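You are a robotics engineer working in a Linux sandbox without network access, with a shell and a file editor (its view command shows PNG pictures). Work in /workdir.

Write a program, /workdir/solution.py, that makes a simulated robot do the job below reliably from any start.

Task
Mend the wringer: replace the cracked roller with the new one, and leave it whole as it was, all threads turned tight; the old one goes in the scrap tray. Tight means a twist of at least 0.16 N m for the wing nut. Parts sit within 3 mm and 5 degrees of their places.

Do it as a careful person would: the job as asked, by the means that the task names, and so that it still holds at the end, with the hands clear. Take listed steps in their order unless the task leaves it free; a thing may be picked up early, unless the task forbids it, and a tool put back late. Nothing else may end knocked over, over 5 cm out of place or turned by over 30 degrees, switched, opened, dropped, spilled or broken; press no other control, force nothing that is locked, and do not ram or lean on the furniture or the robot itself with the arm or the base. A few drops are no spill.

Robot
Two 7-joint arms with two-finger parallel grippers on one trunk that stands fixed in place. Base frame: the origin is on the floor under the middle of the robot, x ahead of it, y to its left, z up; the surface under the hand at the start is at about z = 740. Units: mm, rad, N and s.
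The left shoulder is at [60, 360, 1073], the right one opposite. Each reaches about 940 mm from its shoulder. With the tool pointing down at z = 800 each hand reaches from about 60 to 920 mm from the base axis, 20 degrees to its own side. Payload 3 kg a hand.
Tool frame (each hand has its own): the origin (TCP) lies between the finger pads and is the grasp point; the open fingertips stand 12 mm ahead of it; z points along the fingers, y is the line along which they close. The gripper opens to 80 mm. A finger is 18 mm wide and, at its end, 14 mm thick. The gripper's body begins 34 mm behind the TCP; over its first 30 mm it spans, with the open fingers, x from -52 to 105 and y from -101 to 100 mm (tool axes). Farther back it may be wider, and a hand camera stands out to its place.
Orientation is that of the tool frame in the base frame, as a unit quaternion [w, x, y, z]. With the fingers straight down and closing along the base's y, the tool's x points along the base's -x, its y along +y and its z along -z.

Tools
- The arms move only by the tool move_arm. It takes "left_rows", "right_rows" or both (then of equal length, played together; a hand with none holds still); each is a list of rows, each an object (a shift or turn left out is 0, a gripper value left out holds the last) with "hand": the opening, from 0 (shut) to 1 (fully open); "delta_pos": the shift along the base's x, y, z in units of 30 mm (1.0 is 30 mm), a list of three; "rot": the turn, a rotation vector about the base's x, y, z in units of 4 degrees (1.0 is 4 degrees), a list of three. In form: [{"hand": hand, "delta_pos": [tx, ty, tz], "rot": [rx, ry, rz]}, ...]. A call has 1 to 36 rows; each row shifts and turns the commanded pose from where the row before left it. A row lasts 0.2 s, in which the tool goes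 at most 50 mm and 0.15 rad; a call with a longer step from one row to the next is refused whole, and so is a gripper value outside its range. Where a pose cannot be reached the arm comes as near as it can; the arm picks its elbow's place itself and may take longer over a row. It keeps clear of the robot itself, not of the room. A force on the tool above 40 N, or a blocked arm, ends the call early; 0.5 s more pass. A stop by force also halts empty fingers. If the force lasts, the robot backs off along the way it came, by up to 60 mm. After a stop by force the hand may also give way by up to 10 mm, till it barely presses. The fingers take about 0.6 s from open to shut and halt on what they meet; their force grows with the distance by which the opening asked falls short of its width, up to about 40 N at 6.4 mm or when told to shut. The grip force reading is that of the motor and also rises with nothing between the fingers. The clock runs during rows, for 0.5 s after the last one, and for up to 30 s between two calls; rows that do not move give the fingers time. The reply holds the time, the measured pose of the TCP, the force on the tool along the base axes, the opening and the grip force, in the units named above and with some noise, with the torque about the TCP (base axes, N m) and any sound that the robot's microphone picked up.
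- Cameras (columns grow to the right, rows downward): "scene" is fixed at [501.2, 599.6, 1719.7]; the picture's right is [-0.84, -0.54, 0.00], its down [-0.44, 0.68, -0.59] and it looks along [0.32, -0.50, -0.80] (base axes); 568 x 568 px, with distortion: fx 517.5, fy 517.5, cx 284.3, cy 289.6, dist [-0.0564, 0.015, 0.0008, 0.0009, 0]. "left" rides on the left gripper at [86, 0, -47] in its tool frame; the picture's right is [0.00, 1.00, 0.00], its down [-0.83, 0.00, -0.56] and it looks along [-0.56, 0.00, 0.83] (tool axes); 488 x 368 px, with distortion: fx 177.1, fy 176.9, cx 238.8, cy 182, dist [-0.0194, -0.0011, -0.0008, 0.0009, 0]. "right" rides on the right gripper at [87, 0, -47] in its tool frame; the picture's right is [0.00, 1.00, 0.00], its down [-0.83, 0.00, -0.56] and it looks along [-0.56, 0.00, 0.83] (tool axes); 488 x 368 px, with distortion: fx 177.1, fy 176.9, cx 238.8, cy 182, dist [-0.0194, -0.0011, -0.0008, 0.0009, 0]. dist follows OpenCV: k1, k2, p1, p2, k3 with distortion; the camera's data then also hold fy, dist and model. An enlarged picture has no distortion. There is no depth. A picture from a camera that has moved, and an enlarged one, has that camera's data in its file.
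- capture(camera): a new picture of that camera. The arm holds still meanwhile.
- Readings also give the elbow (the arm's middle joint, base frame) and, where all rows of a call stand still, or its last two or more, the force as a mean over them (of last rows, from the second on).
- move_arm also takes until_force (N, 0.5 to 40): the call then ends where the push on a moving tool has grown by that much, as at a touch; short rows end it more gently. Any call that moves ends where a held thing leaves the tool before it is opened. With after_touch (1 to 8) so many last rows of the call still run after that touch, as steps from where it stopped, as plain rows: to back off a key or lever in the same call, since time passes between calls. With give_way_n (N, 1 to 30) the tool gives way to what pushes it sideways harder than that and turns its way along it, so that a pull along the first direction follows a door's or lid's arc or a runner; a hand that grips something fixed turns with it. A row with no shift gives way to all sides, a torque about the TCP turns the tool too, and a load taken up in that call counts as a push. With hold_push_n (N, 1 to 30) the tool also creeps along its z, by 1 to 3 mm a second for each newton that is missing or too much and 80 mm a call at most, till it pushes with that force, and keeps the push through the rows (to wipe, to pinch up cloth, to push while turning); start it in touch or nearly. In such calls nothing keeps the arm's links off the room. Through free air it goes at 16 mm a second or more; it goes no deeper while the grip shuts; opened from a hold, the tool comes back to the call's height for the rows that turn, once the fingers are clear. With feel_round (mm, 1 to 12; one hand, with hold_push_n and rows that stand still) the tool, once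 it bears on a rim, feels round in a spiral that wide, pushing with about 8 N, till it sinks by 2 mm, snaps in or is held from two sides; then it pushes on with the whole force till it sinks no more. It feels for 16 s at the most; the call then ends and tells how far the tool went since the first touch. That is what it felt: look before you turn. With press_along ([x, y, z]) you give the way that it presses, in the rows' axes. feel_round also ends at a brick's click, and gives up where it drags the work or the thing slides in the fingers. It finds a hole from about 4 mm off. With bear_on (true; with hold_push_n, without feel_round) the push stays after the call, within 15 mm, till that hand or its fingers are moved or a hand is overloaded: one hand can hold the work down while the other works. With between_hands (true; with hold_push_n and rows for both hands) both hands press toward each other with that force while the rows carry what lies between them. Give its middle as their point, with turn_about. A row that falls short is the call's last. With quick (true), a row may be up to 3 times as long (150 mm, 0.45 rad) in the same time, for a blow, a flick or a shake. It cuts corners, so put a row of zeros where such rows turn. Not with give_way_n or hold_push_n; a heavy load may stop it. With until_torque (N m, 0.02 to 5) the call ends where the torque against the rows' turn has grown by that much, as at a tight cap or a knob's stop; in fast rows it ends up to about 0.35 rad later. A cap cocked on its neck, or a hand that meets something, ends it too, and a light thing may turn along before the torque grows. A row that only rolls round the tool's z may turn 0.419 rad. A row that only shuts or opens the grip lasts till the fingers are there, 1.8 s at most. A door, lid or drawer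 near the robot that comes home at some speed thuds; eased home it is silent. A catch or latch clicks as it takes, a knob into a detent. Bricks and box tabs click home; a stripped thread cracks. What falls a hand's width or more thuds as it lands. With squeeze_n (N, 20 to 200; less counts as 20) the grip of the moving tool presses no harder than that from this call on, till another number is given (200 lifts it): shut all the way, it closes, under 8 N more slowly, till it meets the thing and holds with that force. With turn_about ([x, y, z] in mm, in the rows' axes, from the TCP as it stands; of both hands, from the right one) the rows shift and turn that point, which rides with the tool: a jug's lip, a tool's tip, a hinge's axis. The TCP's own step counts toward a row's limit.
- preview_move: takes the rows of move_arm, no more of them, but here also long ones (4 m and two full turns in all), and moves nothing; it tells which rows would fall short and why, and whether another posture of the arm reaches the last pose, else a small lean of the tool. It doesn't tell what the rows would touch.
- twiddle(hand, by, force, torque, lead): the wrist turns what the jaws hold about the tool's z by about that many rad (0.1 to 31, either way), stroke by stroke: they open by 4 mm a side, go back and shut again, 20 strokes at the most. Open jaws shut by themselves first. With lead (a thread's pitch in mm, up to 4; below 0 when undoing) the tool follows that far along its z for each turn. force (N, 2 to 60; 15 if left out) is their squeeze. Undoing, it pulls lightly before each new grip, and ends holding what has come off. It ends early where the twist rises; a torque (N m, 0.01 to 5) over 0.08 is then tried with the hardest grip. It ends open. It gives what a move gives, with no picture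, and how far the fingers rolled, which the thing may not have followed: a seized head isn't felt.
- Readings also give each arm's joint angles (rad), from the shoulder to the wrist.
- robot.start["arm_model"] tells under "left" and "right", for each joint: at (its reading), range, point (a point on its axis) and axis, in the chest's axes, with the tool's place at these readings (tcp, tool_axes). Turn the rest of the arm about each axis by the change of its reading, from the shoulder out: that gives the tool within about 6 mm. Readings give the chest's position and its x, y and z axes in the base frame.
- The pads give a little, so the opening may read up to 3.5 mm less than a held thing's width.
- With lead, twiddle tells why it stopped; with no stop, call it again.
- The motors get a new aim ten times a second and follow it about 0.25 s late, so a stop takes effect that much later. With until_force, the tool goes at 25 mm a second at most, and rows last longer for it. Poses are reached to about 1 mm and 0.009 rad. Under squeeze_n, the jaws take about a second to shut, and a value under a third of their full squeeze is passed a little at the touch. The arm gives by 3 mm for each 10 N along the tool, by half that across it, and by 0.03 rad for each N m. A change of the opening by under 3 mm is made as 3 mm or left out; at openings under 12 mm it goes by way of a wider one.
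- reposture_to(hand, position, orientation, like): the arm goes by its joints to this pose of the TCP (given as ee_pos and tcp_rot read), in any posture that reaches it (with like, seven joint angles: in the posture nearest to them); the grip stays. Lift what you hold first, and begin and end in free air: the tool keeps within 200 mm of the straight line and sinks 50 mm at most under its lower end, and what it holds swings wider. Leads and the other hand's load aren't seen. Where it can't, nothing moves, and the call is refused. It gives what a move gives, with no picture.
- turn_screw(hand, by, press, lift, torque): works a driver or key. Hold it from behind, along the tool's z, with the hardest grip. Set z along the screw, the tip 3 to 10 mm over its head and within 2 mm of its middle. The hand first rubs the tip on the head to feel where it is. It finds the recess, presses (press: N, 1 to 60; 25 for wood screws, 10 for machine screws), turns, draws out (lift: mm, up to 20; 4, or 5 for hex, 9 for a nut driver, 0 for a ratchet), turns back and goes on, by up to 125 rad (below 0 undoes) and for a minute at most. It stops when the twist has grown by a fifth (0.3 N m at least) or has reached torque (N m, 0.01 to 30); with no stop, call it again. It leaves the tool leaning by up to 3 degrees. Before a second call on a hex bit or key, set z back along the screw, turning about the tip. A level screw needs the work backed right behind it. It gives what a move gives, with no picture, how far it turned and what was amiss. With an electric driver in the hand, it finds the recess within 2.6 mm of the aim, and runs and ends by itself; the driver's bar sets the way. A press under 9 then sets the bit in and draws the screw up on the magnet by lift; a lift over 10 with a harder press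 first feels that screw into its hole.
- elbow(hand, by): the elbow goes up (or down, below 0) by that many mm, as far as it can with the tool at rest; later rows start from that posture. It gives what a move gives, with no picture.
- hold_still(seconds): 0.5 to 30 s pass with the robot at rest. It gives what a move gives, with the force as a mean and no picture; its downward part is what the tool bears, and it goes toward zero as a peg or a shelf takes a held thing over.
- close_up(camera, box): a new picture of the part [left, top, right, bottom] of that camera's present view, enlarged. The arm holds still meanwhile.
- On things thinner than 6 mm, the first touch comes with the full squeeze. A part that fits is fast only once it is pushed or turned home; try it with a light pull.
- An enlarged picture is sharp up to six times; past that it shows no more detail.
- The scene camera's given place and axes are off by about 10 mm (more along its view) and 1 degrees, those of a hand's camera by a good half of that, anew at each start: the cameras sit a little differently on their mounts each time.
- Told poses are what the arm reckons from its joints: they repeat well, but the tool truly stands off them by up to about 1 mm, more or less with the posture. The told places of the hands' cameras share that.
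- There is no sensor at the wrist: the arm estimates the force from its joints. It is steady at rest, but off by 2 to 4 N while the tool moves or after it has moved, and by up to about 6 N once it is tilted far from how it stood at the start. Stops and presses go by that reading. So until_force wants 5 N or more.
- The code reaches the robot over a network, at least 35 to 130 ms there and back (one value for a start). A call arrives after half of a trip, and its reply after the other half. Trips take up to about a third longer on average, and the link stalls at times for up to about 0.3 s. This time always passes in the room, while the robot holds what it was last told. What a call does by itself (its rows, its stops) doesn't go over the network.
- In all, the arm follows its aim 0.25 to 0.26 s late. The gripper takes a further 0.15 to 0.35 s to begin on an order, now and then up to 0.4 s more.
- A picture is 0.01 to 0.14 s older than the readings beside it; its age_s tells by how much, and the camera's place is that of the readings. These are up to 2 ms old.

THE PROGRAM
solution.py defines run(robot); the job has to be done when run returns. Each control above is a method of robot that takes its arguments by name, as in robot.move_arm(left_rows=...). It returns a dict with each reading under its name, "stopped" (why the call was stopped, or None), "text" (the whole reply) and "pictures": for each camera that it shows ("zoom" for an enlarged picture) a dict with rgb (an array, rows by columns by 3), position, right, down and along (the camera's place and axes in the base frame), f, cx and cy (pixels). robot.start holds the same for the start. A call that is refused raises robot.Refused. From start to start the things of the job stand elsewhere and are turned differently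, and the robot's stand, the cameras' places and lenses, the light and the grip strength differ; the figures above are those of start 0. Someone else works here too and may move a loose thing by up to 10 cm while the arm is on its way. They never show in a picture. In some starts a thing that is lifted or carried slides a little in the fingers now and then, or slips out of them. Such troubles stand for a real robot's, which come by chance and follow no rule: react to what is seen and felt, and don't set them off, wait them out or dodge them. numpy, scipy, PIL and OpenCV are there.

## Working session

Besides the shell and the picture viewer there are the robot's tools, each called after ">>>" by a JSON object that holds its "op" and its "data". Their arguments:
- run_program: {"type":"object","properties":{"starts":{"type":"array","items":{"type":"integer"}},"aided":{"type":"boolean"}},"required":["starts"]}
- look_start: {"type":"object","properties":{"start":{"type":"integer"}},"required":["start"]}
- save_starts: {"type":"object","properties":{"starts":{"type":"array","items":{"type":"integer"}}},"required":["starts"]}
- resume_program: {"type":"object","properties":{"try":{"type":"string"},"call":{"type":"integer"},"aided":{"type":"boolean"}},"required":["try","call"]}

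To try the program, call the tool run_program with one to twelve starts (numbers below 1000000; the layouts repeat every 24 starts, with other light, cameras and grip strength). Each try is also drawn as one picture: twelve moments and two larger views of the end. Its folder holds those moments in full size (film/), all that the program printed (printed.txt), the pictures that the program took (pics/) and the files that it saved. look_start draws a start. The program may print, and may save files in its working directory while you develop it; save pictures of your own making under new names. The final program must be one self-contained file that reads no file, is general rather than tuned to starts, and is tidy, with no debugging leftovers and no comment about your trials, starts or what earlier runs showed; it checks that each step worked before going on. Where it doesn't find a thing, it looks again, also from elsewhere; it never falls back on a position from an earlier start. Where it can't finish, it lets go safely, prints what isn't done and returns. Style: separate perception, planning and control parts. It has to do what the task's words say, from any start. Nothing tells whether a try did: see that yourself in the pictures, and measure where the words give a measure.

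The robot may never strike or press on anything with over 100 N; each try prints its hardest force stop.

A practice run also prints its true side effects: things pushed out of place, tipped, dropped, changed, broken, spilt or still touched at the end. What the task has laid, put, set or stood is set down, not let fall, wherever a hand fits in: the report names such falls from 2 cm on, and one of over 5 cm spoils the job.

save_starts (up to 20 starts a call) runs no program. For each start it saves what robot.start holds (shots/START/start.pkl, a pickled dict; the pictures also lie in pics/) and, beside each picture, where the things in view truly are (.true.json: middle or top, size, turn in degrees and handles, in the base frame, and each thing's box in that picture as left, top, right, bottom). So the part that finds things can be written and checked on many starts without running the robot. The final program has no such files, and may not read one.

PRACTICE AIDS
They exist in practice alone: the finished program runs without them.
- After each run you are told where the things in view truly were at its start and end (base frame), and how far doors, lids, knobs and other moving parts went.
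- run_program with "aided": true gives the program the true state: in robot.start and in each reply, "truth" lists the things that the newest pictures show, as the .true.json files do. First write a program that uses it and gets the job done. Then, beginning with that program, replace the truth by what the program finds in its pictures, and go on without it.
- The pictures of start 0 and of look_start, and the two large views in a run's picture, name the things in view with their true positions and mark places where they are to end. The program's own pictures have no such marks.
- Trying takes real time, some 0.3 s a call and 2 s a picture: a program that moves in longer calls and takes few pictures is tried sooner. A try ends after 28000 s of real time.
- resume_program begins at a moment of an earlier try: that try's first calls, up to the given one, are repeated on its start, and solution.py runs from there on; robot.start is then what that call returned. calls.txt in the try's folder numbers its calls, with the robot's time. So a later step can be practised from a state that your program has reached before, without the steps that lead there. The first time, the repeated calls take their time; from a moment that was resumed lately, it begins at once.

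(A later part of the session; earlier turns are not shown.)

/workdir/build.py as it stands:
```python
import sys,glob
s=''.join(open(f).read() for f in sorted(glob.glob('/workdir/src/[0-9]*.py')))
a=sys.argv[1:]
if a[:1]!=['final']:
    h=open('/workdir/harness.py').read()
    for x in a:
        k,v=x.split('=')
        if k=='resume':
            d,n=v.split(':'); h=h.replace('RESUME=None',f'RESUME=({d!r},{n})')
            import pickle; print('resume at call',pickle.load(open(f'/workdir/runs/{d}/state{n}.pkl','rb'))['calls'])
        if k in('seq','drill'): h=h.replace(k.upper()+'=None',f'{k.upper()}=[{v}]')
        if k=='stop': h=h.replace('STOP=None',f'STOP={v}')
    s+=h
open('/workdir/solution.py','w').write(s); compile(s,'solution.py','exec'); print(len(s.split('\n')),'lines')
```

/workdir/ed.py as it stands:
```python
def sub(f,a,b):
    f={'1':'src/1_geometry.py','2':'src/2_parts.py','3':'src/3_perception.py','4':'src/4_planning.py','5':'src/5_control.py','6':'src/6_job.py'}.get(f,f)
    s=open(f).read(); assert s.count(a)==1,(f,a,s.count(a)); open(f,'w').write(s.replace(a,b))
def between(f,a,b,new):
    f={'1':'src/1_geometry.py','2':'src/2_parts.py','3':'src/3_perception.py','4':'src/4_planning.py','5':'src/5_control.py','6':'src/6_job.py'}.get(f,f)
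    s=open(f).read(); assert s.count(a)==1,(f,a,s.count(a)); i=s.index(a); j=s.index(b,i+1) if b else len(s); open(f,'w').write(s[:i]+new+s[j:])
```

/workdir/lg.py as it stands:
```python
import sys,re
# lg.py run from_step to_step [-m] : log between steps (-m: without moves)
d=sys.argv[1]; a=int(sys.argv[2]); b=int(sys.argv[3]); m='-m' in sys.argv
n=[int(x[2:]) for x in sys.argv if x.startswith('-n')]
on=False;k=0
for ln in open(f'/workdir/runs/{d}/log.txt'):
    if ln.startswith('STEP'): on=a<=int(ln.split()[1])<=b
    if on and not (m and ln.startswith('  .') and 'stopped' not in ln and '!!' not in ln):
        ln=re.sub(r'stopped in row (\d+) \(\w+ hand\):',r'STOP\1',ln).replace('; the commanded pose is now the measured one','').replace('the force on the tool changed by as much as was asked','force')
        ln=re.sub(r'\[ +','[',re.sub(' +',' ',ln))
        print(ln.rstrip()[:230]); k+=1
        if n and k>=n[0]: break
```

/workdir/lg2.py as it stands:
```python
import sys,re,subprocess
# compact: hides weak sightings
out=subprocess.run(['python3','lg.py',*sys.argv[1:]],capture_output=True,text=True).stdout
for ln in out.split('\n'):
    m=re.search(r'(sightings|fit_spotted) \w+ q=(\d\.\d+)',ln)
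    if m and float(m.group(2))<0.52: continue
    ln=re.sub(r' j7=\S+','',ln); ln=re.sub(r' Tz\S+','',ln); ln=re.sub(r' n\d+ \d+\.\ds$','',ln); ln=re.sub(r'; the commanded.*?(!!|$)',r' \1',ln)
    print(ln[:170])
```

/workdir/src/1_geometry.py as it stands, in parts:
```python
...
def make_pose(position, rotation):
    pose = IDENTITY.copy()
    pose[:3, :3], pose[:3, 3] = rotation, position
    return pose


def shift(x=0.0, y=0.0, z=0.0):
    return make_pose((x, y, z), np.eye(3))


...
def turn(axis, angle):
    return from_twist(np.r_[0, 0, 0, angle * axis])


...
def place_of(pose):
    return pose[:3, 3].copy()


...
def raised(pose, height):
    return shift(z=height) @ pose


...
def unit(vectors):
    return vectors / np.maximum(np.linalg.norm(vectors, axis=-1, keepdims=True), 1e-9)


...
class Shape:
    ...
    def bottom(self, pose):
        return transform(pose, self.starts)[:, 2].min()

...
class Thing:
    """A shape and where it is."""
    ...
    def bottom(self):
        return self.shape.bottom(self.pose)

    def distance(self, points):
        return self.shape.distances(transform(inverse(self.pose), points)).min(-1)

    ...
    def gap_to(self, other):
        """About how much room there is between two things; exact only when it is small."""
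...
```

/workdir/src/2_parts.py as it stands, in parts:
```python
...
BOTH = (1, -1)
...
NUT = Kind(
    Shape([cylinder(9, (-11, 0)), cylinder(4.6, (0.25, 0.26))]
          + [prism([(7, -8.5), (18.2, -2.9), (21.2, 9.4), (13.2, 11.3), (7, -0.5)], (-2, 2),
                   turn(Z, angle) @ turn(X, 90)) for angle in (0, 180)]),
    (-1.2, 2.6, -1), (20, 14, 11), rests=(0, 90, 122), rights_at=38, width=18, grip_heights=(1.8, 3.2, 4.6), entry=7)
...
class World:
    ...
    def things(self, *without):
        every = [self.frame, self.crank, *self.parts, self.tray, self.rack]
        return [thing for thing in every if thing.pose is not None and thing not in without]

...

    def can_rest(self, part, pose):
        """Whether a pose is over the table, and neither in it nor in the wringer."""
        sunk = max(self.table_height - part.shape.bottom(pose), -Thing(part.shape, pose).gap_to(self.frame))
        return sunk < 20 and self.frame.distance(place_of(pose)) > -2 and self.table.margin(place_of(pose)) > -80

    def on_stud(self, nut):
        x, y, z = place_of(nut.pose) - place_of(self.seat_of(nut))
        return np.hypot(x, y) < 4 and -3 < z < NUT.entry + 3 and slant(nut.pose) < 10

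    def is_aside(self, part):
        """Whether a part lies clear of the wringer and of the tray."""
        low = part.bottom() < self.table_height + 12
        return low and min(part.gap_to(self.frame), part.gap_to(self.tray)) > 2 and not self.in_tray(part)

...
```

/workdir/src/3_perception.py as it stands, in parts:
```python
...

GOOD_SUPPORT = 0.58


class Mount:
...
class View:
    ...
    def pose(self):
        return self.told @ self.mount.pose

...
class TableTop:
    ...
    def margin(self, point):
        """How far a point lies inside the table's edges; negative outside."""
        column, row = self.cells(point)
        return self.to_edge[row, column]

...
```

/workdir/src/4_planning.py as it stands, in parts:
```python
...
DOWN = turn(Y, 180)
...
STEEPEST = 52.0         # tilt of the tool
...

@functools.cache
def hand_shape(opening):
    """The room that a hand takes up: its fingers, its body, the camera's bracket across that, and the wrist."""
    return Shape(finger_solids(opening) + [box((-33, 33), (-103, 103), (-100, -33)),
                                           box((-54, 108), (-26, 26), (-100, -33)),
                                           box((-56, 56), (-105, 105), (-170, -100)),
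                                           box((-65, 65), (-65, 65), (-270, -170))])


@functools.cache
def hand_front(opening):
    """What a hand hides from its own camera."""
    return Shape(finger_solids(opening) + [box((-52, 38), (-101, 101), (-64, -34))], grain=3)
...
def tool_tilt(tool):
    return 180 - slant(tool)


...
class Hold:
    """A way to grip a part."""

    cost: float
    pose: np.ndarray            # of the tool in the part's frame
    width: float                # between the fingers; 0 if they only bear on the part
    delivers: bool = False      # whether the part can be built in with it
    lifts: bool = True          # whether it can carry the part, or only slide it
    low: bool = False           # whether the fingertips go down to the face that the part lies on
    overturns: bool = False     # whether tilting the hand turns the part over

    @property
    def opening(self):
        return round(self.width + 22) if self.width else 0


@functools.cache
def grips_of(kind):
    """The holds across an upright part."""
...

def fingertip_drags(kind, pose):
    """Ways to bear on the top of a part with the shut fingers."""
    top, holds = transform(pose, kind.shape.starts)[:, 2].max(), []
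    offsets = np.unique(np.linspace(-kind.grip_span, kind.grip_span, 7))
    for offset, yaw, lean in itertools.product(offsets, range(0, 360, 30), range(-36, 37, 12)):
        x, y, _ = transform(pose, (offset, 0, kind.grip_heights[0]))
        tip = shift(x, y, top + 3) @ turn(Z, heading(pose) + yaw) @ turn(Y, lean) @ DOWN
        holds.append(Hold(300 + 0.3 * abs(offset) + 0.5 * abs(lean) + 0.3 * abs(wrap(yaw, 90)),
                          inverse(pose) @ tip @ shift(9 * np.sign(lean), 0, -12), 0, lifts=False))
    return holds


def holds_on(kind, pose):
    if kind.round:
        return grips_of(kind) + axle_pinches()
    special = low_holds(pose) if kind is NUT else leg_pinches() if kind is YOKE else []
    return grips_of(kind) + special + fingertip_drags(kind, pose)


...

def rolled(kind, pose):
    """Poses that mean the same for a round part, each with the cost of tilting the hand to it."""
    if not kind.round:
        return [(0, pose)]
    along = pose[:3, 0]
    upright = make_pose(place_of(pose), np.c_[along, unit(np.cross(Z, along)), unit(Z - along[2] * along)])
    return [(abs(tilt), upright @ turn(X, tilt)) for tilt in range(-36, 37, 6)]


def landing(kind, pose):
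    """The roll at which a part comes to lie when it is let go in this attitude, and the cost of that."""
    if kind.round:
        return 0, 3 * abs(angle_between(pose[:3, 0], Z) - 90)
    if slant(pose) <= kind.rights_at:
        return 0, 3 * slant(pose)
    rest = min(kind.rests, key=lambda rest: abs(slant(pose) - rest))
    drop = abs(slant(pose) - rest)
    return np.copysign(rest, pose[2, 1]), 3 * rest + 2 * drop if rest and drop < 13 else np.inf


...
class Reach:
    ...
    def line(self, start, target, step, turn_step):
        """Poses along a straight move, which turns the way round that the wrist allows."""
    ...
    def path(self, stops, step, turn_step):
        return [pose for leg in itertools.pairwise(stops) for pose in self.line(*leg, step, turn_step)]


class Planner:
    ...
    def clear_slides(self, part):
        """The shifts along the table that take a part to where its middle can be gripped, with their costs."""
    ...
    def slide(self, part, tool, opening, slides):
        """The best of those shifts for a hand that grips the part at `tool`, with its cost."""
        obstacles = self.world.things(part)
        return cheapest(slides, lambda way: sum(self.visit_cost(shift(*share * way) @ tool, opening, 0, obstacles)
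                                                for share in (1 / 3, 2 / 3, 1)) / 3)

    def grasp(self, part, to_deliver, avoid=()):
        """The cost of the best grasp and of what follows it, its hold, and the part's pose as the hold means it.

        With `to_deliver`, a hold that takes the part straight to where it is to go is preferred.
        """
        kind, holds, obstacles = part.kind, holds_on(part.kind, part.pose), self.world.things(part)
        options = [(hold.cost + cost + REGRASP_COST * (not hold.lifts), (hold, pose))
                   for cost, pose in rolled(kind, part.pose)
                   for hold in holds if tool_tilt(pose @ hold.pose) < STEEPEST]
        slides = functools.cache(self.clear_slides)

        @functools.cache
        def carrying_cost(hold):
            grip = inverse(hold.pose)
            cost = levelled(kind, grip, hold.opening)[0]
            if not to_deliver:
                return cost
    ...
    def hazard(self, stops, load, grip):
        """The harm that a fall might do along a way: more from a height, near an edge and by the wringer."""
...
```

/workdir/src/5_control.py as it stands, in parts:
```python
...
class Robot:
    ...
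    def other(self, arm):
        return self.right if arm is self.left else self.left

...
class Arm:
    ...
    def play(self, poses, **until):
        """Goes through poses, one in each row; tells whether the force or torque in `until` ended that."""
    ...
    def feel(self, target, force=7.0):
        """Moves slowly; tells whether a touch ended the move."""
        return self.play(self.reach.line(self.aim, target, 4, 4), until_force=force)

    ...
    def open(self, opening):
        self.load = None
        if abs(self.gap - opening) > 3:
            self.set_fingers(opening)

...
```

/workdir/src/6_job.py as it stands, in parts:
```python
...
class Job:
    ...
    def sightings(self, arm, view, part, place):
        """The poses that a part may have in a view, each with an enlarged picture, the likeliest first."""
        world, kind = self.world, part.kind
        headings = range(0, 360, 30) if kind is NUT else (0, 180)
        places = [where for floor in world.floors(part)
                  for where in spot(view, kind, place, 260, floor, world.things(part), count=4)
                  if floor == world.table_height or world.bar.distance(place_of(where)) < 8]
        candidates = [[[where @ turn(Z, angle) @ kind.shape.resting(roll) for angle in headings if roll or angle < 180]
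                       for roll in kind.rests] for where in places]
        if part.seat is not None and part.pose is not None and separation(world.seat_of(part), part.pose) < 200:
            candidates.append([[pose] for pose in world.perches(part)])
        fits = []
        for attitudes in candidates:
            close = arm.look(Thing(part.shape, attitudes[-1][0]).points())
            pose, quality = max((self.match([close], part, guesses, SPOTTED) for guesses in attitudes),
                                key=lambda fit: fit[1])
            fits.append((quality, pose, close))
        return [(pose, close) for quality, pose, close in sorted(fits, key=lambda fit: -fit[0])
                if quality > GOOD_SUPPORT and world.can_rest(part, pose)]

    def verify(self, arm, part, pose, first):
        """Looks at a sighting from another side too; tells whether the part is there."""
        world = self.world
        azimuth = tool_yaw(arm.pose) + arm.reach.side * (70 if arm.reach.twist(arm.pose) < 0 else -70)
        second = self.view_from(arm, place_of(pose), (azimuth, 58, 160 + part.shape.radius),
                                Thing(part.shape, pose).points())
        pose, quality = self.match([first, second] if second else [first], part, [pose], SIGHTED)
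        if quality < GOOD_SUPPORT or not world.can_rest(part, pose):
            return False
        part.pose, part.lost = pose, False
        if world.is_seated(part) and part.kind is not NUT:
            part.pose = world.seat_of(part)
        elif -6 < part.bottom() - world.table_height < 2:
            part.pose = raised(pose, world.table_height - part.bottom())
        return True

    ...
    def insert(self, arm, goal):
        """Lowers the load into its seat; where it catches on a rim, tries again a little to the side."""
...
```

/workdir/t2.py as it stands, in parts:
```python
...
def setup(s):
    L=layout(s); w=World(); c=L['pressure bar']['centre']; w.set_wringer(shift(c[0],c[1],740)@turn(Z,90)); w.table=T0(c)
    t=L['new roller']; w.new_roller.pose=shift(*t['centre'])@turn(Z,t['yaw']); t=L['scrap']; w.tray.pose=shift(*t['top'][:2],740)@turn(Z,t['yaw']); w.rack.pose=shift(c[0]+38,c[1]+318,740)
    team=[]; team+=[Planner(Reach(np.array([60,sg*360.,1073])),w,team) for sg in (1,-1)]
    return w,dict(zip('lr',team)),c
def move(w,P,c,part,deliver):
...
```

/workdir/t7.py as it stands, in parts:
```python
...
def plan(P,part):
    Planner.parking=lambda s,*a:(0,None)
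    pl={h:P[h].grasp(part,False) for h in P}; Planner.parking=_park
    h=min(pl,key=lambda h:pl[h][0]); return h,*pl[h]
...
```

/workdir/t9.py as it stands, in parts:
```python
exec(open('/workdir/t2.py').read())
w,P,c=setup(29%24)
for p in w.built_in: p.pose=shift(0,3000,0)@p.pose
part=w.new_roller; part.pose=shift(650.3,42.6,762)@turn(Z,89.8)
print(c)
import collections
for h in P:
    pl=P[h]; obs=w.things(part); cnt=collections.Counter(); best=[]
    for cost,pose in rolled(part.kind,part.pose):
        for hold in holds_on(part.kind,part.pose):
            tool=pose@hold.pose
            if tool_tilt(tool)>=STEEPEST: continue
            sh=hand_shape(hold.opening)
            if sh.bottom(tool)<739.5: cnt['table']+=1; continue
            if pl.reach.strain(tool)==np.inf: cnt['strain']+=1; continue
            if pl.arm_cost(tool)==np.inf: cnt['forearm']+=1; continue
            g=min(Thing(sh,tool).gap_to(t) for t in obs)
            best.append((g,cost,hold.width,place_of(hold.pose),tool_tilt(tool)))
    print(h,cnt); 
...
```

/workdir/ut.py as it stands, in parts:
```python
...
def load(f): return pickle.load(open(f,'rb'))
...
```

```bash
cd /workdir; cp -r src old/src_v4; cat > /tmp/e1.py <<'EOF'
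import sys; sys.path.insert(0,'/workdir')
from ed import *
# narrow holds + drags for rollers
sub('4','''    overturns: bool = False     # whether tilting the hand turns the part over

    @property
    def opening(self):
        return round(self.width + 22) if self.width else 0
''','''    overturns: bool = False     # whether tilting the hand turns the part over
    play: float = 22.0          # of the open fingers round the part

    @property
    def opening(self):
        return round(self.width + self.play) if self.width else 0
''')
between('4','''@functools.cache
def axle_pinches():''','def fingertip_drags','''@functools.cache
def cramped_holds():
    """Holds on a roller that lies close to something: on its axle, or high up with the fingers barely open."""
    pinches = [Hold(90 + abs(lean), turn(Z, flip) @ shift(end * 115, 0, 1) @ turn(Y, end * lean) @ DOWN, 16,
                    lifts=False)
               for end, flip, lean in itertools.product(BOTH, (0, 180), (0, 12, 24, 36))]
    return pinches + [Hold(70 + 0.3 * abs(offset) + abs(lean),
                           turn(Z, flip) @ shift(offset, 0, 8) @ turn(Y, lean) @ DOWN, 44, lifts=False, play=6)
                      for offset, flip, lean in itertools.product(range(-72, 73, 24), (0, 180), (-12, 0, 12))]


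''')
sub('4','''        return grips_of(kind) + axle_pinches()
''','''        return grips_of(kind) + cramped_holds() + fingertip_drags(kind, unrolled(pose))
''')
between('4','def rolled(kind, pose):','def landing','''def unrolled(pose):
    """A pose turned about its x axis till its y axis is level."""
    along = pose[:3, 0]
    return make_pose(place_of(pose), np.c_[along, unit(np.cross(Z, along)), unit(Z - along[2] * along)])


def rolled(kind, pose):
    """Poses that mean the same for a round part, each with the cost of tilting the hand to it."""
    if not kind.round:
        return [(0, pose)]
    return [(abs(tilt), unrolled(pose) @ turn(X, tilt)) for tilt in range(-36, 37, 6)]


''')
sub('4','''                   for hold in holds if tool_tilt(pose @ hold.pose) < STEEPEST]''','''                   for hold in holds if (hold.width or not cost) and tool_tilt(pose @ hold.pose) < STEEPEST]''')
# gentle touch
sub('5','''        """Moves slowly; tells whether a touch ended the move."""
        return self.play(self.reach.line(self.aim, target, 4, 4), until_force=force)''','''        """Moves slowly, and slower still near the end; tells whether a touch ended the move."""
        poses = self.reach.line(self.aim, target, 2, 2)
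        return self.play(poses[1:-11:2] + poses[-11:], until_force=force)''')
# ghosts
between('2','    def can_rest(self, part, pose):','    def on_stud','''    def can_rest(self, part, pose, doubt):
        """Whether a pose is over the table, and not in it, in the wringer or in another part."""
        middle = place_of(pose)
        sunk = max(self.table_height - part.shape.bottom(pose), -Thing(part.shape, pose).gap_to(self.frame))
        taken = any(other.distance(middle) < 0 for other in self.things(part, self.tray, self.rack))
        return sunk < doubt and not taken and self.table.margin(middle) > -80

''')
sub('6','''if quality > GOOD_SUPPORT and world.can_rest(part, pose)]''','''if quality > GOOD_SUPPORT and world.can_rest(part, pose, 20)]''')
sub('6','''        if quality < GOOD_SUPPORT or not world.can_rest(part, pose):''','''        if quality < (GOOD_SUPPORT if part.kind is NUT else SURE_SUPPORT) or not world.can_rest(part, pose, 9):''')
sub('3','GOOD_SUPPORT = 0.58\n','GOOD_SUPPORT = 0.58\nSURE_SUPPORT = 0.76\n')
EOF
python3 /tmp/e1.py; python3 t9.py; (python3 t2.py 0 1 2 3 4 5 6 7 8 9 10 11 > /tmp/a.txt & python3 t2.py 12 13 14 15 16 17 18 19 20 21 22 23 > /tmp/b.txt; wait); cat /tmp/a.txt /tmp/b.txt
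```

```text
[720.0, 50.0, 906.0]
l Counter({'table': 8646, 'strain': 3008, 'forearm': 166})
(np.float64(31.085040457017186), 24, 0, array([28.,  0., 37.]), np.float64(23.99999999999997))
(np.float64(30.565849754952865), 36, 0, array([-28.  ,   6.31,  38.61]), np.float64(24.00000000000003))
(np.float64(30.54191872000024), 24, 0, array([-28.  ,  -3.34,  39.62]), np.float64(47.99999999999997))
(np.float64(30.44752221980525), 30, 0, array([-59.15,  -5.46,  38.61]), np.float64(40.79322911118612))
(np.float64(30.43540897307662), 36, 0, array([52.85,  5.46, 38.61]), np.float64(26.21110675690636))
r Counter({'table': 8646, 'strain': 5033, 'forearm': 17})
(np.float64(30.565849754952865), 36, 0, array([-28.  ,   6.31,  38.61]), np.float64(24.00000000000003))
(np.float64(30.54191872000024), 24, 0, array([-28.  ,  -3.34,  39.62]), np.float64(47.99999999999997))
(np.float64(30.480183279308335), 30, 0, array([-31.34,  -0.  ,  39.62]), np.float64(37.706554193732984))
(np.float64(30.44752221980525), 30, 0, array([-59.15,  -5.46,  38.61]), np.float64(40.79322911118612))
(np.float64(30.43540897307662), 36, 0, array([52.85,  5.46, 38.61]), np.float64(26.21110675690636))
0 K[ 14. 480.] l34(-70,528,90) r25(-94,-216,30) r66[o-11 t6](38,-516,15) l78[o1 t6](-142,0,90) | r36[o12 t12] l20[o12 t0] l22[o1 t6] r26[o-11 t6] l0 r0  31s
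1 K[ 16. 480.] l34(-116,516,90) r28(88,-432,105) r41(40,-516,-15) l54(64,456,180) | r17[o12 t0] l9[o12 t0] l0 r0 l0 r0  34s
2 K[ 14. 480.] l30(-82,216,120) r36(-94,-204,30) l75(-154,-12,90) l64(14,480,165) | r31[o12 t24] l13[o12 t0] l9 l11 l0 r6  29s
3 K[ 16. 480.] l21(-116,324,90) r20(-104,-264,60) r34(40,-468,30) l54(16,456,180) | r108[o-12 t0] l299[o-58 t12]~[-98. -17.]l7[o12 t0] l0 r0 l0 r0  34s
4 K[ 26. 480.] l19(-106,216,120) r25(-106,-384,75) r62[o-11 t6](38,-480,15) l76[o1 t6](-142,420,90) | r74[o24 t19] l44[o12 t0] l22[o1 t6] r26[o-11 t6] l0 r0  21s
5 K[ 28. 480.] l17(-116,240,90) r21(-92,-228,15) l55(52,480,165) l53(-152,0,90) | r15[o12 t6] l14[o12 t0] l0 l0 l0 r0  22s
6 K[ 14. 480.] l34(-70,528,90) r37(-94,-204,15) l73(-154,0,90) l66(26,468,-165) | r37[o12 t24] l13[o12 t0] l9 l11 l0 r6  37s
7 K[ 16. 480.] l25(-116,384,90) r21(-92,-228,15) r40(40,-516,15) r51(-116,-384,90) | r22[o12 t0] l15[o12 t0] r0 r0 l0 r0  19s
8 K[ 28. 480.] l19(-116,264,90) r30(76,-468,105) r54(28,-540,-15) l52(-140,468,90) | r7[o12 t0] l31[o24 t0] l0 r0 l0 r0  24s
9 K[ 16. 480.] l32(-104,180,135) r22(-104,-228,30) r39(40,-528,15) r47(-116,-396,90) | r20[o-0 t6] l15[o12 t0] r0 r0 l0 r0  38s
10 K[ 14. 480.] l37(-106,96,180) r35(-106,-444,90) l88(-154,-96,90) l80(14,528,165) | r31[o12 t24] l19[o12 t0] l9 l11 l0 r6  23s
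11 K[ 16. 480.] l35(-20,528,180) r24(-92,-216,15) r46(40,-528,-0) l53(-152,0,90) | r7[o12 t0] l13[o12 t0] l0 r0 l0 r0  29s
12 K[ 14. 480.] l19(-106,216,120) r28(-94,-228,15) l73(-154,0,90) l59(-106,420,90) | r51[o12 t24] l26[o12 t12] l9 l11 l0 r6  27s
13 K[ 16. 480.] l34(-68,528,90) r30(-92,-468,90) l60(-152,0,90) l62(76,456,180) | r26[o12 t18] l7[o12 t0] l2 l0 l0 r0  37s
14 K[ 16. 480.] l25(-116,384,90) r30(-92,-456,75) r39(40,-528,15) r59(52,-456,15) | r7[o12 t0] r57[o23 t17] r0 r0 l0 r0  20s
15 K[ 16. 480.] l23(-104,216,135) r21(-104,-252,60) r51(40,-528,-15) l53(-152,0,90) | r26[o12 t6] l7[o12 t0] l0 r12 l0 r0  19s
16 K[ 16. 480.] l20(-116,228,90) r22(-92,-228,15) r39(52,-528,15) r53(-152,0,90) | r7[o12 t0] l15[o12 t0] r0 r0 l0 r0  13s
17 K[ 16. 480.] l25(-116,384,90) r29(28,-456,90) r58(40,-528,-15) r53(-152,0,90) | r20[o-12 t6] r20[o24 t6] r0 r0 l0 r0  20s
18 K[-104.  432.] l30(16,468,105) r30(-8,-468,105) r48(52,-528,15) l48(88,516,150) | r7[o12 t0] l15[o12 t0] l10 r0 l0 r0  18s
19 K[ 14. 480.] l40(-70,528,90) r30(-82,-468,105) r68(26,-528,15) r64(-142,0,90) | r13[o12 t6] l31[o12 t0] r9 r14[o1 t6] l6 r0  38s
20 K[ 16. 480.] l34(-116,516,90) r29(-104,-444,90) r38(40,-516,15) r53(-152,12,90) | r14[o12 t0] l26[o12 t0] r0 r0 l0 r0  33s
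21 K[ 16. 480.] l21(-116,312,90) r25(-92,-216,15) r39(40,-528,15) r56(40,-456,15) | r7[o12 t0] l302[o58 t12]~[-93. -37.]r9[o12 t0] r0 r0 l0 r0  29s
22 K[ 28. 480.] l20(-116,228,90) r31(-116,-468,90) r55(52,-540,-0) r53(-152,0,90) | r7[o12 t0] l18[o12 t0] r0 r0 l0 r0  20s
23 K[ 28. 480.] l20(-116,228,90) r24(-104,-216,30) r44(40,-528,-15) r53(-152,0,90) | r7[o12 t0] l15[o12 t0] r0 r0 l0 r0  19s
```

```bash
cd /workdir; cat > /tmp/e2.py <<'EOF'
import sys; sys.path.insert(0,'/workdir')
from ed import *
between('4','    def hazard(self, stops, load, grip):','    def carrying_route','''    def hazard(self, stops, load, grip):
        """The harm that a fall might do along a way: more from a height, near an edge and onto other things."""
        world, total = self.world, 0.0
        loose = [part for part in world.parts if part is not load and world.is_aside(part)]
        for tool in self.reach.path(stops, 25, 9):
            height = load.shape.bottom(tool @ grip) - world.table_height
            fallen = Thing(load.shape, raised(tool @ grip, 8 - height))
            gap = min(fallen.gap_to(world.frame), fallen.gap_to(world.crank))
            by_wringer = (10 if load.kind.round else 4) if gap < 5 else 2 * (gap < 55)
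            on_parts = sum(1 if part.kind is NUT else 4 for part in loose if fallen.gap_to(part) < 8)
            far = max(np.linalg.norm((place_of(fallen.pose) - self.reach.shoulder)[:2]) - 780, 0) / 20
            near_edge = max(100 - world.table.margin(place_of(fallen.pose)), 0) / 80
            total += (height + 20) * (1 + by_wringer + on_parts + far + near_edge)
        return total

''')
EOF
python3 /tmp/e2.py; cat > t9.py <<'EOF'
exec(open('/workdir/t7.py').read())
for L,u,v,hd in ((5,-69.7,-7,89.8),(6,-67.2,-11,90.1),(6,-66.5,0,90),(6,-56,-4,87),(0,-67,40,90),(0,-67,-50,90),(1,-67,0,90)):
    w,P,c=setup(L)
    for p in w.built_in: p.pose=shift(0,3000,0)@p.pose
    part=w.new_roller; part.pose=shift(c[0]+u,c[1]+v,762 if u<-60 else 776)@turn(Z,hd); t0=time.time()
    h,cost,hold,pose=plan(P,part)
    print(L,u,v,h,round(cost) if cost<1e9 else cost,hold and (hold.width,hold.play,place_of(hold.pose),tool_tilt(pose@hold.pose)),hold and P[h].slide(part,pose@hold.pose,hold.opening,P[h].clear_slides(part))[1],'%.0fs'%(time.time()-t0))
EOF
python3 t9.py
```

```text
5 -69.7 -7 r 396 (44, 6, array([0., 0., 8.]), np.float64(17.99999999999997)) [-60.     0.21   0.  ] 6s
6 -67.2 -11 l 333 (44, 6, array([0., 0., 8.]), np.float64(23.99999999999997)) [-60.   -0.1   0. ] 6s
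6 -66.5 0 l 335 (44, 6, array([0., 0., 8.]), np.float64(23.99999999999997)) [-60.   0.   0.] 6s
6 -56 -4 l 436 (44, 6, array([-48.,   0.,   8.]), np.float64(36.0)) [-78.84  24.16   0.  ] 10s
0 -67 40 l 333 (44, 6, array([0., 0., 8.]), np.float64(23.99999999999997)) [-60.   0.   0.] 6s
0 -67 -50 l 334 (44, 6, array([0., 0., 8.]), np.float64(23.99999999999997)) [-60.  20.   0.] 6s
1 -67 0 l 333 (44, 6, array([0., 0., 8.]), np.float64(23.99999999999997)) [-60.   0.   0.] 6s
```

```bash
cd /workdir; grep -E "^(DRILL|STOP|SEQ|RESUME)=" solution.py; ls runs/034_start30/*.pkl | grep state; python3 build.py drill=0,100,1001 resume=034_start30:5 stop=7
```

```text
RESUME=None
STOP=None
SEQ=[0,1,2,3,4,5,6,7,8]
DRILL=[0,75,1000]
runs/034_start30/state1.pkl
runs/034_start30/state2.pkl
runs/034_start30/state3.pkl
runs/034_start30/state4.pkl
runs/034_start30/state5.pkl
resume at call 265
2195 lines
```

>>> {"op": "resume_program", "data": {"try": "034_start30", "call": 265, "aided": true}}

```text
start 30: the program ran to its end; ended at 688 s after 199 calls; force stops 1, the hardest at 40 N; side effects: wr roller on the floor; wr yoke on the floor; picture: runs/035_start30/film.png
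truly, at the start (base frame, mm): new roller middle [737.0, 338.0, 770.0], turned 8.0 degrees; bearing yoke middle [770.0, 50.0, 875.0], turned -90.0 degrees; pressure bar middle [770.0, 50.0, 906.0], turned -90.0 degrees; wing nut middle [770.0, 184.0, 926.0], turned -90.0 degrees; wing nut middle [770.0, -84.0, 926.0], turned -90.0 degrees; cracked roller middle [770.0, 50.0, 844.0], turned -90.0 degrees; scrap top [815.0, -291.0, 744.0], turned -5.0 degrees
truly, at the end (base frame, mm): new roller middle [444.0, 135.0, 22.0], turned 96.0 degrees; bearing yoke middle [316.0, 13.0, 13.0], turned -70.0 degrees; pressure bar middle [696.0, 44.0, 748.0], turned -89.0 degrees; wing nut middle [632.0, 168.0, 749.0], turned -164.0 degrees; wing nut middle [662.0, -145.0, 751.0], turned 179.0 degrees; cracked roller middle [814.0, -292.0, 766.0], turned 175.0 degrees; scrap top [815.0, -291.0, 744.0], turned -5.0 degrees; scrap tray middle [815.0, -291.0, 752.0], turned -5.0 degrees
truly, parts that move: wringer crank turns from 0 (shut) to 360 (open) degrees: 0 at the start, -0.5 to 0 on the way, -0.5 at the end
DRILL drop cracked roller [672.8 49.3 890.2|89.9 p0.1 r-24.1]
Setback (put the cracked roller in the scrap tray): the cracked roller slipped out of the fingers.
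DRILL drop new roller [665.3 50.0 875.7|-90.1 p0.4 r6.0]
Setback (fit the new roller): the new roller slipped out of the fingers.
Stopped: the new roller is nowhere in sight. Not done: fit the new roller; fit the bearing yoke; fit the pressure bar; screw on the left wing nut; screw on the right wing nut; tighten the left wing nu
```

```bash
cd /workdir; python3 lg2.py 035_start30 0 400 | grep -vE "sightings" | head -90
```

```text
STEP 5 put the cracked roller in the scrap tray call 265 t=427.0
 .266 t430 l n13 [560.6 400.1 1090.5] y-0.2 F[-0.9 -0.4 1. ] g54.5
 preview ['stopped', 'every row is in reach', 'truth', 'pictures'] every row is in reach
 .268 t433 r n11 [778.7 -290.9 896.7] y-0.3 F[-0.9 -0.2 0.6] g54.3
 fit1 revisit tray q=0.94 [813.8 -290.0 737.0|175.0 p0.0 r0.9] from [813.9 -291.1 737.3|175.3 p1.0 r0.7]
 .270 t446 r n1 [779. -291.2 896.9] y-0.4 F[-0.4 -1.4 0.8] g66.2
 .271 t451 r n20 [742. 60.8 908.6] y89.8 F[0.5 -1.3 -0.3] g66.2
 fit2 confirm roller q=0.91 [769.9 49.1 844.2|89.9 p0.1 r-24.0] from [769.9 49.7 843.6|90.0 p0.0 r-24.0]
 .273 t453 r n4 [756.6 60.7 874.3] y89.8 F[-1.3 -0.2 0.3] g66.2
 .274 t456 r n13 [769.8 60.8 845.8] y89.8 F[-0.1 -1.4 0.7] g66.2
 .275 t458 r n1 [769.7 60.5 845.3] y89.9 F[-1.1 -2. -0.3] g43.5
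 .276 t463 r n25 [770.2 60.8 920.6] y89.9 F[-1. -2. -4.4] g43.5
 fit3 inspect_grip roller q=0.00 [770.8 49.0 919.4|90.0 p0.3 r-23.9] from [770.8 49.0 919.4|90.0 p0.3 r-23.9]
 .278 t467 r n8 [672.4 60.7 891.1] y90.0 F[-0.6 -2.1 -4.8] g43.5
DRILL drop cracked roller [672.8 49.3 890.2|89.9 p0.1 r-24.1]
 .279 t469 r n6 [664.9 60.9 875.9] y89.9 F[0.1 -1.8 0.2] g59.3 !!heard: thud
 .280 t470 r n1 [665. 61. 876.] y89.9 F[0.2 -1.7 0.2] g0.0
Setback (put the cracked roller in the scrap tray): the cracked roller slipped out of the fingers.
 .281 t472 r n1 [665. 61. 876.] y89.9 F[0.2 -1.7 0.2] g54.3
 .282 t474 r n4 [646.5 60.8 917. ] y89.9 F[-0.5 -1.4 0.1] g54.3
 .283 t478 r n18 [559.6 -399.7 1089.9] y0.1 F[0. -0.3 1.1] g54.3
 .285 t481 l n12 [599.1 51.7 977. ] y0.2 F[-1.1 0.4 0.3] g54.5
 .293 t486 l n13 [736.2 111.6 1057.2] y-70.1 F[-1. -0.9 -0.1] g54.5
 fit12 <genexpr> roller q=0.37 [756.0 49.7 868.0|78.6 p-9.3 r-2.0] from [755.6 48.7 868.4|78.6 p-9.3 r-2.0]
 .296 t488 l n6 [656.9 116. 976.7] y-80.0 F[1.2 -0.8 0.6] g54.5
 .304 t493 l n13 [621.7 45. 963.5] y-10.0 F[1. 0.4 -0.1] g54.5
 fit21 <genexpr> roller q=0.81 [685.9 30.1 776.9|85.1 p0.1 r-0.8] from [685.8 29.8 775.3|85.0 p-0.5 r0.2]
 .306 t497 l n13 [560. 400.1 1089.6] y0.1 F[-0.7 -2.2 0. ] g54.5
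 .308 t500 r n11 [778.6 -290.1 895.8] y-0.0 F[-0.2 -1.1 0. ] g54.3
 fit22 revisit tray q=0.93 [813.7 -289.9 736.7|174.9 p-0.5 r0.9] from [813.8 -290.0 737.0|175.0 p0.0 r0.9]
 .310 t511 r n1 [778.6 -290.3 896.1] y-0.0 F[0.1 -0.7 0.5] g66.2
 .311 t515 r n19 [670.8 30.8 846.8] y85.2 F[-0.1 -2.6 -0.7] g66.2
 fit23 confirm roller q=0.96 [686.0 29.3 779.6|84.7 p-0.9 r-12.0] from [685.9 30.1 776.9|85.1 p0.1 r-12.0]
 .313 t517 r n4 [678.6 30.7 811.8] y84.9 F[-0.1 -0.8 0.5] g66.2
 .314 t520 r n14 [685.3 29.5 781. ] y84.9 F[0.5 -1.4 0.1] g66.2
 .315 t522 r n1 [685.3 29.4 780.8] y84.9 F[0.5 -1.8 0.1] g43.2
 .316 t528 r n25 [686.4 28.7 856. ] y84.8 F[-0.6 -1.2 -5.3] g43.2
 fit24 inspect_grip roller q=0.92 [686.9 27.9 854.3|85.0 p-0.1 r-11.9] from [686.6 28.2 854.7|84.7 p-0.8 r-11.9]
 .318 t537 r n33 [813.1 -290.1 803.8] y-4.8 F[-1.2 -1. -4.1] g43.2
 fit25 inspect_grip roller q=0.92 [812.5 -290.6 802.0|-4.8 p1.6 r0.1] from [812.8 -290.1 802.3|-4.8 p0.7 r0.2]
 .320 t538 r n2 [812.7 -290.5 803.4] y-5.2 F[-0.2 -1.7 -3.9] g43.2
 fit26 confirm tray q=0.95 [813.7 -290.0 738.2|175.0 p0.3 r0.9] from [813.7 -289.9 736.7|174.9 p-0.5 r0.9]
 .322 t539 r n2 [813.7 -289.5 799.6] y-5.2 F[0.3 -1.8 -2.9] g43.2
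 .323 t543 r n17 [813.5 -289.4 768.4] y-5.2 F[0.8 -1.7 -1.8] g43.2 STOP14 force 
 .324 t544 r n1 [813.5 -289.4 768.5] y-5.2 F[-0.8 -1.7 0.2] g55.2
 .325 t546 r n6 [814.5 -289.3 839.2] y-5.2 F[1.6 -1.5 0.7] g55.2
 fit27 confirm roller q=0.93 [813.3 -292.6 767.5|-5.1 p-1.0 r-0.1] from [813.4 -289.4 767.1|-5.2 p-0.6 r-0.1]
 fit28 confirm tray q=0.95 [815.6 -290.1 737.8|175.1 p0.1 r0.8] from [813.7 -290.0 738.2|175.0 p0.3 r0.9]
 done [813.3 -292.6 767.5|-5.1 p-1.0 r-0.1] truth [([814.0, -292.0, 766.0], 175.0, 112)]
STEP 6 fit the new roller call 327 t=545.6
 .328 t551 r n12 [560.5 -400.2 1089.3] y0.1 F[0. -0.8 2. ] g55.2
 .329 t552 l n1 [560. 399.9 1089.8] y0.1 F[0.1 -1. 0.2] g66.5
 .330 t555 l n11 [749.7 335.7 833. ] y8.6 F[-0.8 -0.5 1.1] g66.5
 fit29 confirm roller q=1.00 [734.6 337.9 770.6|7.8 p-0.4 r-0.0] from [739.8 335.0 761.5|8.6 p1.8 r0.0]
 .332 t558 l n4 [747.2 339. 841.4] y8.1 F[0. 0.7 -0.4] g66.5
 fit30 confirm roller q=1.00 [733.7 337.6 770.6|7.8 p-0.2 r0.0] from [734.6 337.9 770.6|7.8 p-0.4 r0.0]
 .334 t560 l n4 [745.1 338.9 803.3] y7.8 F[-1.6 -0.5 0.9] g66.5
 .335 t563 l n13 [745.2 339.5 772.1] y7.6 F[0.4 -1.7 1.7] g66.5
 .336 t565 l n1 [745.2 339.6 772.3] y7.6 F[0.4 -1.1 3.2] g43.5
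 .337 t568 l n12 [745.3 339.4 796.5] y7.6 F[-1.4 0.4 -5.8] g43.5
 fit31 inspect_grip roller q=1.00 [734.0 338.0 793.8|7.8 p0.2 r0.0] from [733.8 338.0 794.7|7.9 p-0.3 r0.0]
 .339 t577 l n35 [665.1 38.3 877.5] y-90.3 F[0.9 0.7 -4.9] g43.2
DRILL drop new roller [665.3 50.0 875.7|-90.1 p0.4 r6.0]
 .340 t579 l n6 [672.4 38.2 892.7] y-90.4 F[-0.9 -1.8 0.9] g59.3 !!heard: thud, thud
 .341 t581 l n1 [672.4 38.3 892.5] y-90.4 F[-1. -1.8 0.9] g0.0
Setback (fit the new roller): the new roller slipped out of the fingers.
 .342 t582 l n1 [672.4 38.2 892.5] y-90.4 F[-1. -1.8 0.8] g53.6
 .343 t583 l n4 [667.4 38.2 937.8] y-90.4 F[-1.1 -0.4 0.6] g53.6
 .345 t587 l n16 [607. 52.2 976.4] y0.1 F[0.1 1.2 0.4] g53.6
 .353 t592 l n13 [715.2 112.9 1074.3] y-69.8 F[-1.1 -0.6 1.1] g53.6
 fit40 <genexpr> roller q=0.45 [729.4 54.8 891.5|89.9 p-0.0 r3.9] from [735.2 49.9 886.5|89.1 p-0.9 r-0.1]
 .356 t596 l n12 [626.1 7.2 951.1] y0.3 F[-2.3 0.4 1.2] g53.6
 fit41 <genexpr> roller q=0.67 [691.0 2.7 764.3|94.3 p5.5 r-2.7] from [691.8 4.6 763.1|94.0 p5.2 r-0.3]
 .359 t599 l n14 [663.8 116. 976.1] y-80.0 F[-1.6 -0.1 -0.5] g53.6
 .367 t605 l n13 [612. 114. 983.9] y-10.0 F[0. -1.4 -0.2] g53.6
 fit50 <genexpr> roller q=0.62 [698.7 96.0 753.5|90.0 p-0.1 r-0.0] from [696.6 96.2 761.2|90.2 p0.8 r0.2]
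 .370 t608 l n10 [662.9 382.9 976.5] y-0.0 F[0.5 -1.6 -1.4] g53.6
 .377 t611 l n7 [560.4 399.9 1089.9] y-0.2 F[0.2 0.6 0.4] g53.6
 .379 t615 r n14 [718.9 -345. 961.1] y79.8 F[-0.7 -0.7 1.2] g55.2
 .386 t620 r n14 [560.5 -399.6 1089.2] y0.1 F[-0.1 0. -0.1] g55.2
 .388 t623 l n13 [662.5 53.1 976.7] y0.1 F[0.2 0.9 0.9] g53.6
 .396 t628 l n13 [670.1 163.9 983.6] y-70.0 F[-1.1 -0.8 0.7] g53.6
 fit75 <genexpr> roller q=0.54 [694.9 81.2 764.6|90.3 p0.6 r-2.2] from [696.7 81.1 761.4|91.0 p1.9 r-0.1]
 .399 t631 l n12 [631.1 12. 950.8] y-0.1 F[-0.3 -0.7 1.3] g53.6
 fit76 <genexpr> roller q=0.52 [696.7 8.3 761.5|89.3 p-1.5 r0.2] from [696.6 8.4 761.6|89.3 p-1.7 r-0.1]
 .402 t635 l n14 [664.6 116.3 976.9] y-79.8 F[-1.7 -1. 0.3] g53.6
 .410 t640 l n13 [613.1 115.6 982.6] y-9.8 F[0.3 -1.3 1.4] g53.6
 fit85 <genexpr> roller q=0.61 [698.3 95.9 754.2|89.9 p-0.2 r0.4] from [696.7 96.9 760.3|90.6 p2.2 r0.4]
 .413 t642 l n5 [606.6 53.4 976.7] y-0.3 F[-1. -1.3 0.8] g53.6
 .421 t647 l n13 [716.4 111.2 1074.9] y-70.4 F[0.2 0.2 0.5] g53.6
```

View /workdir/runs/035_start30/film.png

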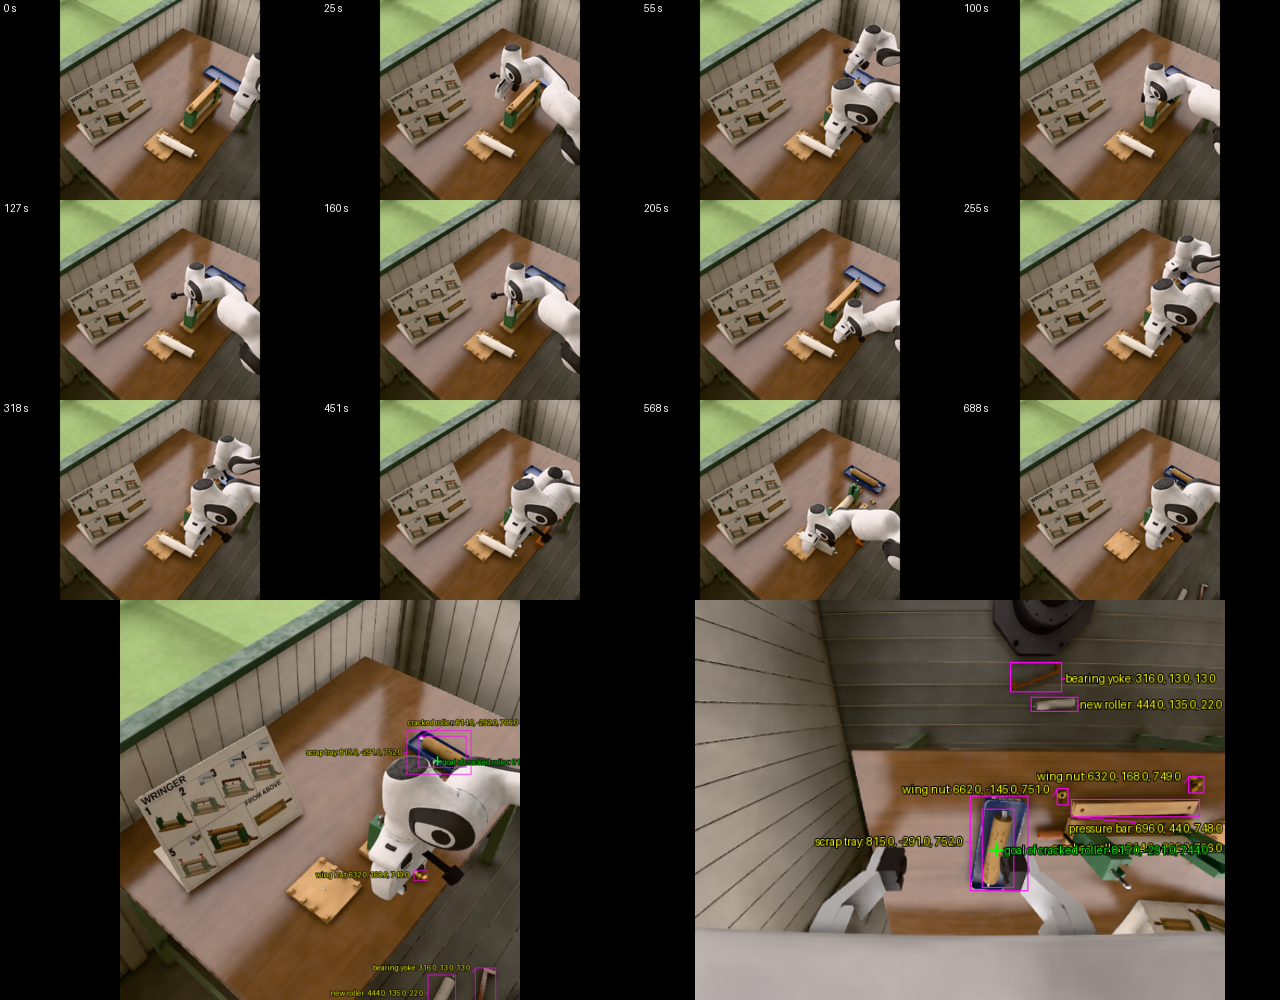

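```bash
cd /workdir; sed -n 370,392p runs/034_start29/log.txt | cut -c1-150; sed -n 440,460p runs/034_start30/log.txt | cut -c1-120;  python3 build.py resume=034_start29:6 stop=7
```

```text
  fit109 inspect_grip roller q=0.99 [819.6 344.9 795.1|156.9 p0.1 r0.1] from [819.4 344.3 794.8|156.8 p0.4 r0.2] n5 0.4s
  .339 t608 l n36 [613.9  40.3 878. ] y-90.3 F[ 1.   0.6 -7.3] Tz-0.20 g43.7 j7=-0.67 
  .340 t610 l n3 [651.5  40.5 915.6] y-90.3 F[-1.5  1.3 -5.7] Tz-0.11 g43.7 j7=-0.74 
DRILL drop new roller [651.6 51.4 914.8|89.8 p-0.1 r-0.0]
  .341 t612 l n6 [662.2  40.  929.4] y-90.3 F[ 0.7  0.2 -2.8] Tz-0.21 g59.7 j7=-0.76  !!heard: thud
  .342 t614 l n1 [662.3  40.1 929.7] y-90.3 F[ 0.5 -0.1 -2.3] Tz-0.16 g0.0 j7=-0.75 
Setback (fit the new roller): the new roller slipped out of the fingers.
  .343 t615 l n1 [662.3  40.1 929.7] y-90.3 F[ 0.6 -0.1 -2.4] Tz-0.16 g54.0 j7=-0.75 
  .344 t616 l n4 [662.9  40.5 975.1] y-90.3 F[ 1.7  2.5 -1.7] Tz-0.21 g54.0 j7=-0.78 
  .346 t620 l n16 [603.6  46.7 972.7] y0.2 F[ 2.2  0.  -2.3] Tz-0.08 g54.0 j7=0.67 
  fit110 sightings roller q=0.98 [650.4 42.5 761.0|89.7 p-0.3 r0.2] from [650.4 43.0 761.5|86.6 p0.0 r0.0] n1 0.1s
  fit111 sightings roller q=0.30 [595.7 408.6 758.3|91.0 p2.5 r-0.4] from [598.4 407.0 761.5|86.6 p0.0 r0.0] n1 0.1s
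  fit112 sightings roller q=0.19 [591.8 -280.8 760.4|153.6 p1.3 r0.1] from [594.4 -289.0 761.5|151.6 p0.0 r0.0] n1 0.1s
  fit113 sightings roller q=0.22 [674.2 170.9 762.1|65.0 p-0.3 r-0.0] from [674.4 171.0 761.5|65.0 p0.0 r0.0] n1 0.1s
  fit114 sightings roller q=0.26 [717.6 54.6 843.2|89.6 p0.3 r0.1] from [719.3 50.4 843.5|89.9 p0.0 r0.1] n1 0.1s
  fit115 sightings roller q=0.53 [716.1 49.3 864.8|82.5 p-7.5 r-0.9] from [719.3 50.4 865.5|89.9 p-10.2 r0.1] n1 0.1s
  fit116 sightings roller q=0.53 [715.8 51.0 865.1|97.6 p7.7 r-1.5] from [719.3 50.4 865.5|89.9 p10.3 r0.1] n1 0.1s
  fit117 sightings roller q=0.49 [701.8 45.8 879.3|90.0 p0.1 r0.7] from [719.3 50.4 887.5|89.9 p0.0 r0.1] n1 0.1s
  .354 t626 l n13 [ 609.7  138.7 1022. ] y-69.8 F[ 2.3  0.6 -2.3] Tz-0.27 g54.0 j7=-0.65 
  fit118 <genexpr> roller q=0.93 [650.3 42.4 761.2|89.9 p0.2 r0.4] from [650.4 42.5 761.0|89.7 p-0.3 r0.2] n1 0.1s
TRACE make_room ['new roller']
  .356 t639 l n1 [ 609.8  138.7 1022. ] y-69.8 F[ 2.3  0.7 -2.3] Tz-0.27 g50.2 j7=-0.65 
  .357 t642 l n15 [590.4 166.4 823.1] y15.4 F[ 0.6  2.4 -0.3] Tz-0.21 g50.2 j7=1.06 
  .406 t791 l n11 [734.1 603.9 961.4] y0.0 F[ 0.1 -1.4 -0.7] Tz0.14 g53.8 j7=-0.39 
  fit123 sightings yoke q=0.14 [998.5 985.4 762.5|9.3 p-1.6 r0.0] from [997.9 985.2 762.6|8.0 p0.0 r0.0] n1 0.1s
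  fit124 sightings yoke q=0.25 [1013.9 970.1 751.1|-179.6 p0.3 r89.4] from [997.9 985.2 752.6|8.0 p0.0 r90.0] n2 0.2s
  fit125 sightings yoke q=0.25 [1020.0 961.6 764.2|-178.0 p1.6 r-1.0] from [997.9 985.2 762.6|8.0 p0.0 r0.0] n2 0.3s
  fit126 sightings yoke q=0.26 [954.0 977.5 770.2|4.1 p-2.8 r-5.4] from [950.8 985.2 762.6|8.0 p0.0 r0.0] n1 0.1s
  fit127 sightings yoke q=0.24 [966.3 994.0 754.6|-0.0 p-0.1 r89.2] from [950.8 985.2 752.6|8.0 p0.0 r90.0] n2 0.2s
  fit128 sightings yoke q=0.18 [954.3 962.5 763.3|-176.8 p2.4 r-0.1] from [950.8 985.2 762.6|8.0 p0.0 r0.0] n2 0.2s
  fit129 sightings yoke q=0.26 [918.4 980.6 769.3|5.0 p-2.8 r-4.8] from [916.2 985.2 762.6|8.0 p0.0 r0.0] n1 0.1s
  fit130 sightings yoke q=0.26 [927.7 994.5 754.3|-0.6 p0.3 r89.1] from [916.2 985.2 752.6|8.0 p0.0 r90.0] n2 0.2s
  fit131 sightings yoke q=0.20 [914.6 961.2 764.4|-173.7 p4.7 r-1.4] from [916.2 985.2 762.6|8.0 p0.0 r0.0] n2 0.2s
  fit132 sightings yoke q=0.26 [1035.3 971.0 759.3|3.0 p-1.9 r-0.4] from [1032.5 982.0 762.6|4.0 p0.0 r0.0] n1 0.1s
  fit133 sightings yoke q=0.25 [1038.7 993.4 755.1|-4.0 p2.4 r87.6] from [1032.5 982.0 752.6|4.0 p0.0 r90.0] n2 0.2s
  fit134 sightings yoke q=0.21 [1047.9 986.6 766.7|179.7 p-0.2 r-1.9] from [1032.5 982.0 762.6|4.0 p0.0 r0.0] n2 0.2s
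  .413 t797 l n9 [663.4 382.9 976.7] y-0.2 F[-2.1 -0.4  0. ] Tz-0.01 g53.8 j7=-0.04 
  fit135 sightings yoke q=0.45 [794.2 573.8 757.8|173.5 p-2.2 r0.9] from [793.1 584.4 762.6|172.0 p0.0 r0.0] n1 0.1s
  fit136 sightings yoke q=0.96 [797.8 593.5 752.6|175.5 p0.1 r88.1] from [793.1 584.4 752.6|172.0 p0.0 r90.0] n2 0.2s
  fit137 sightings yoke q=0.54 [805.4 597.0 761.3|172.1 p-3.9 r-1.0] from [793.1 584.4 762.6|172.0 p0.0 r0.0] n2 0.2s
  fit138 sightings yoke q=0.23 [671.0 599.1 762.4|168.2 p4.3 r-0.2] from [683.1 603.3 762.6|164.0 p0.0 r0.0] n1 0.1s
  fit139 sightings yoke q=0.37 [669.4 603.8 752.7|176.9 p2.1 r87.1] from [683.1 603.3 752.6|164.0 p0.0 rnan] n2 0.2s
  fit140 sightings yoke q=0.36 [670.4 608.3 759.2|-0.3 p-4.3 r-0.2] from [683.1 603.3 762.6|164.0 p0.0 r0.0] n2 0.2s
  fit141 sightings yoke q=0.27 [733.7 590.8 762.3|175.3 p-0.2 r0.0] from [733.4 590.7 762.6|172.0 p0.0 r0.0] n1 0.1s
resume at call 327
2195 lines
```

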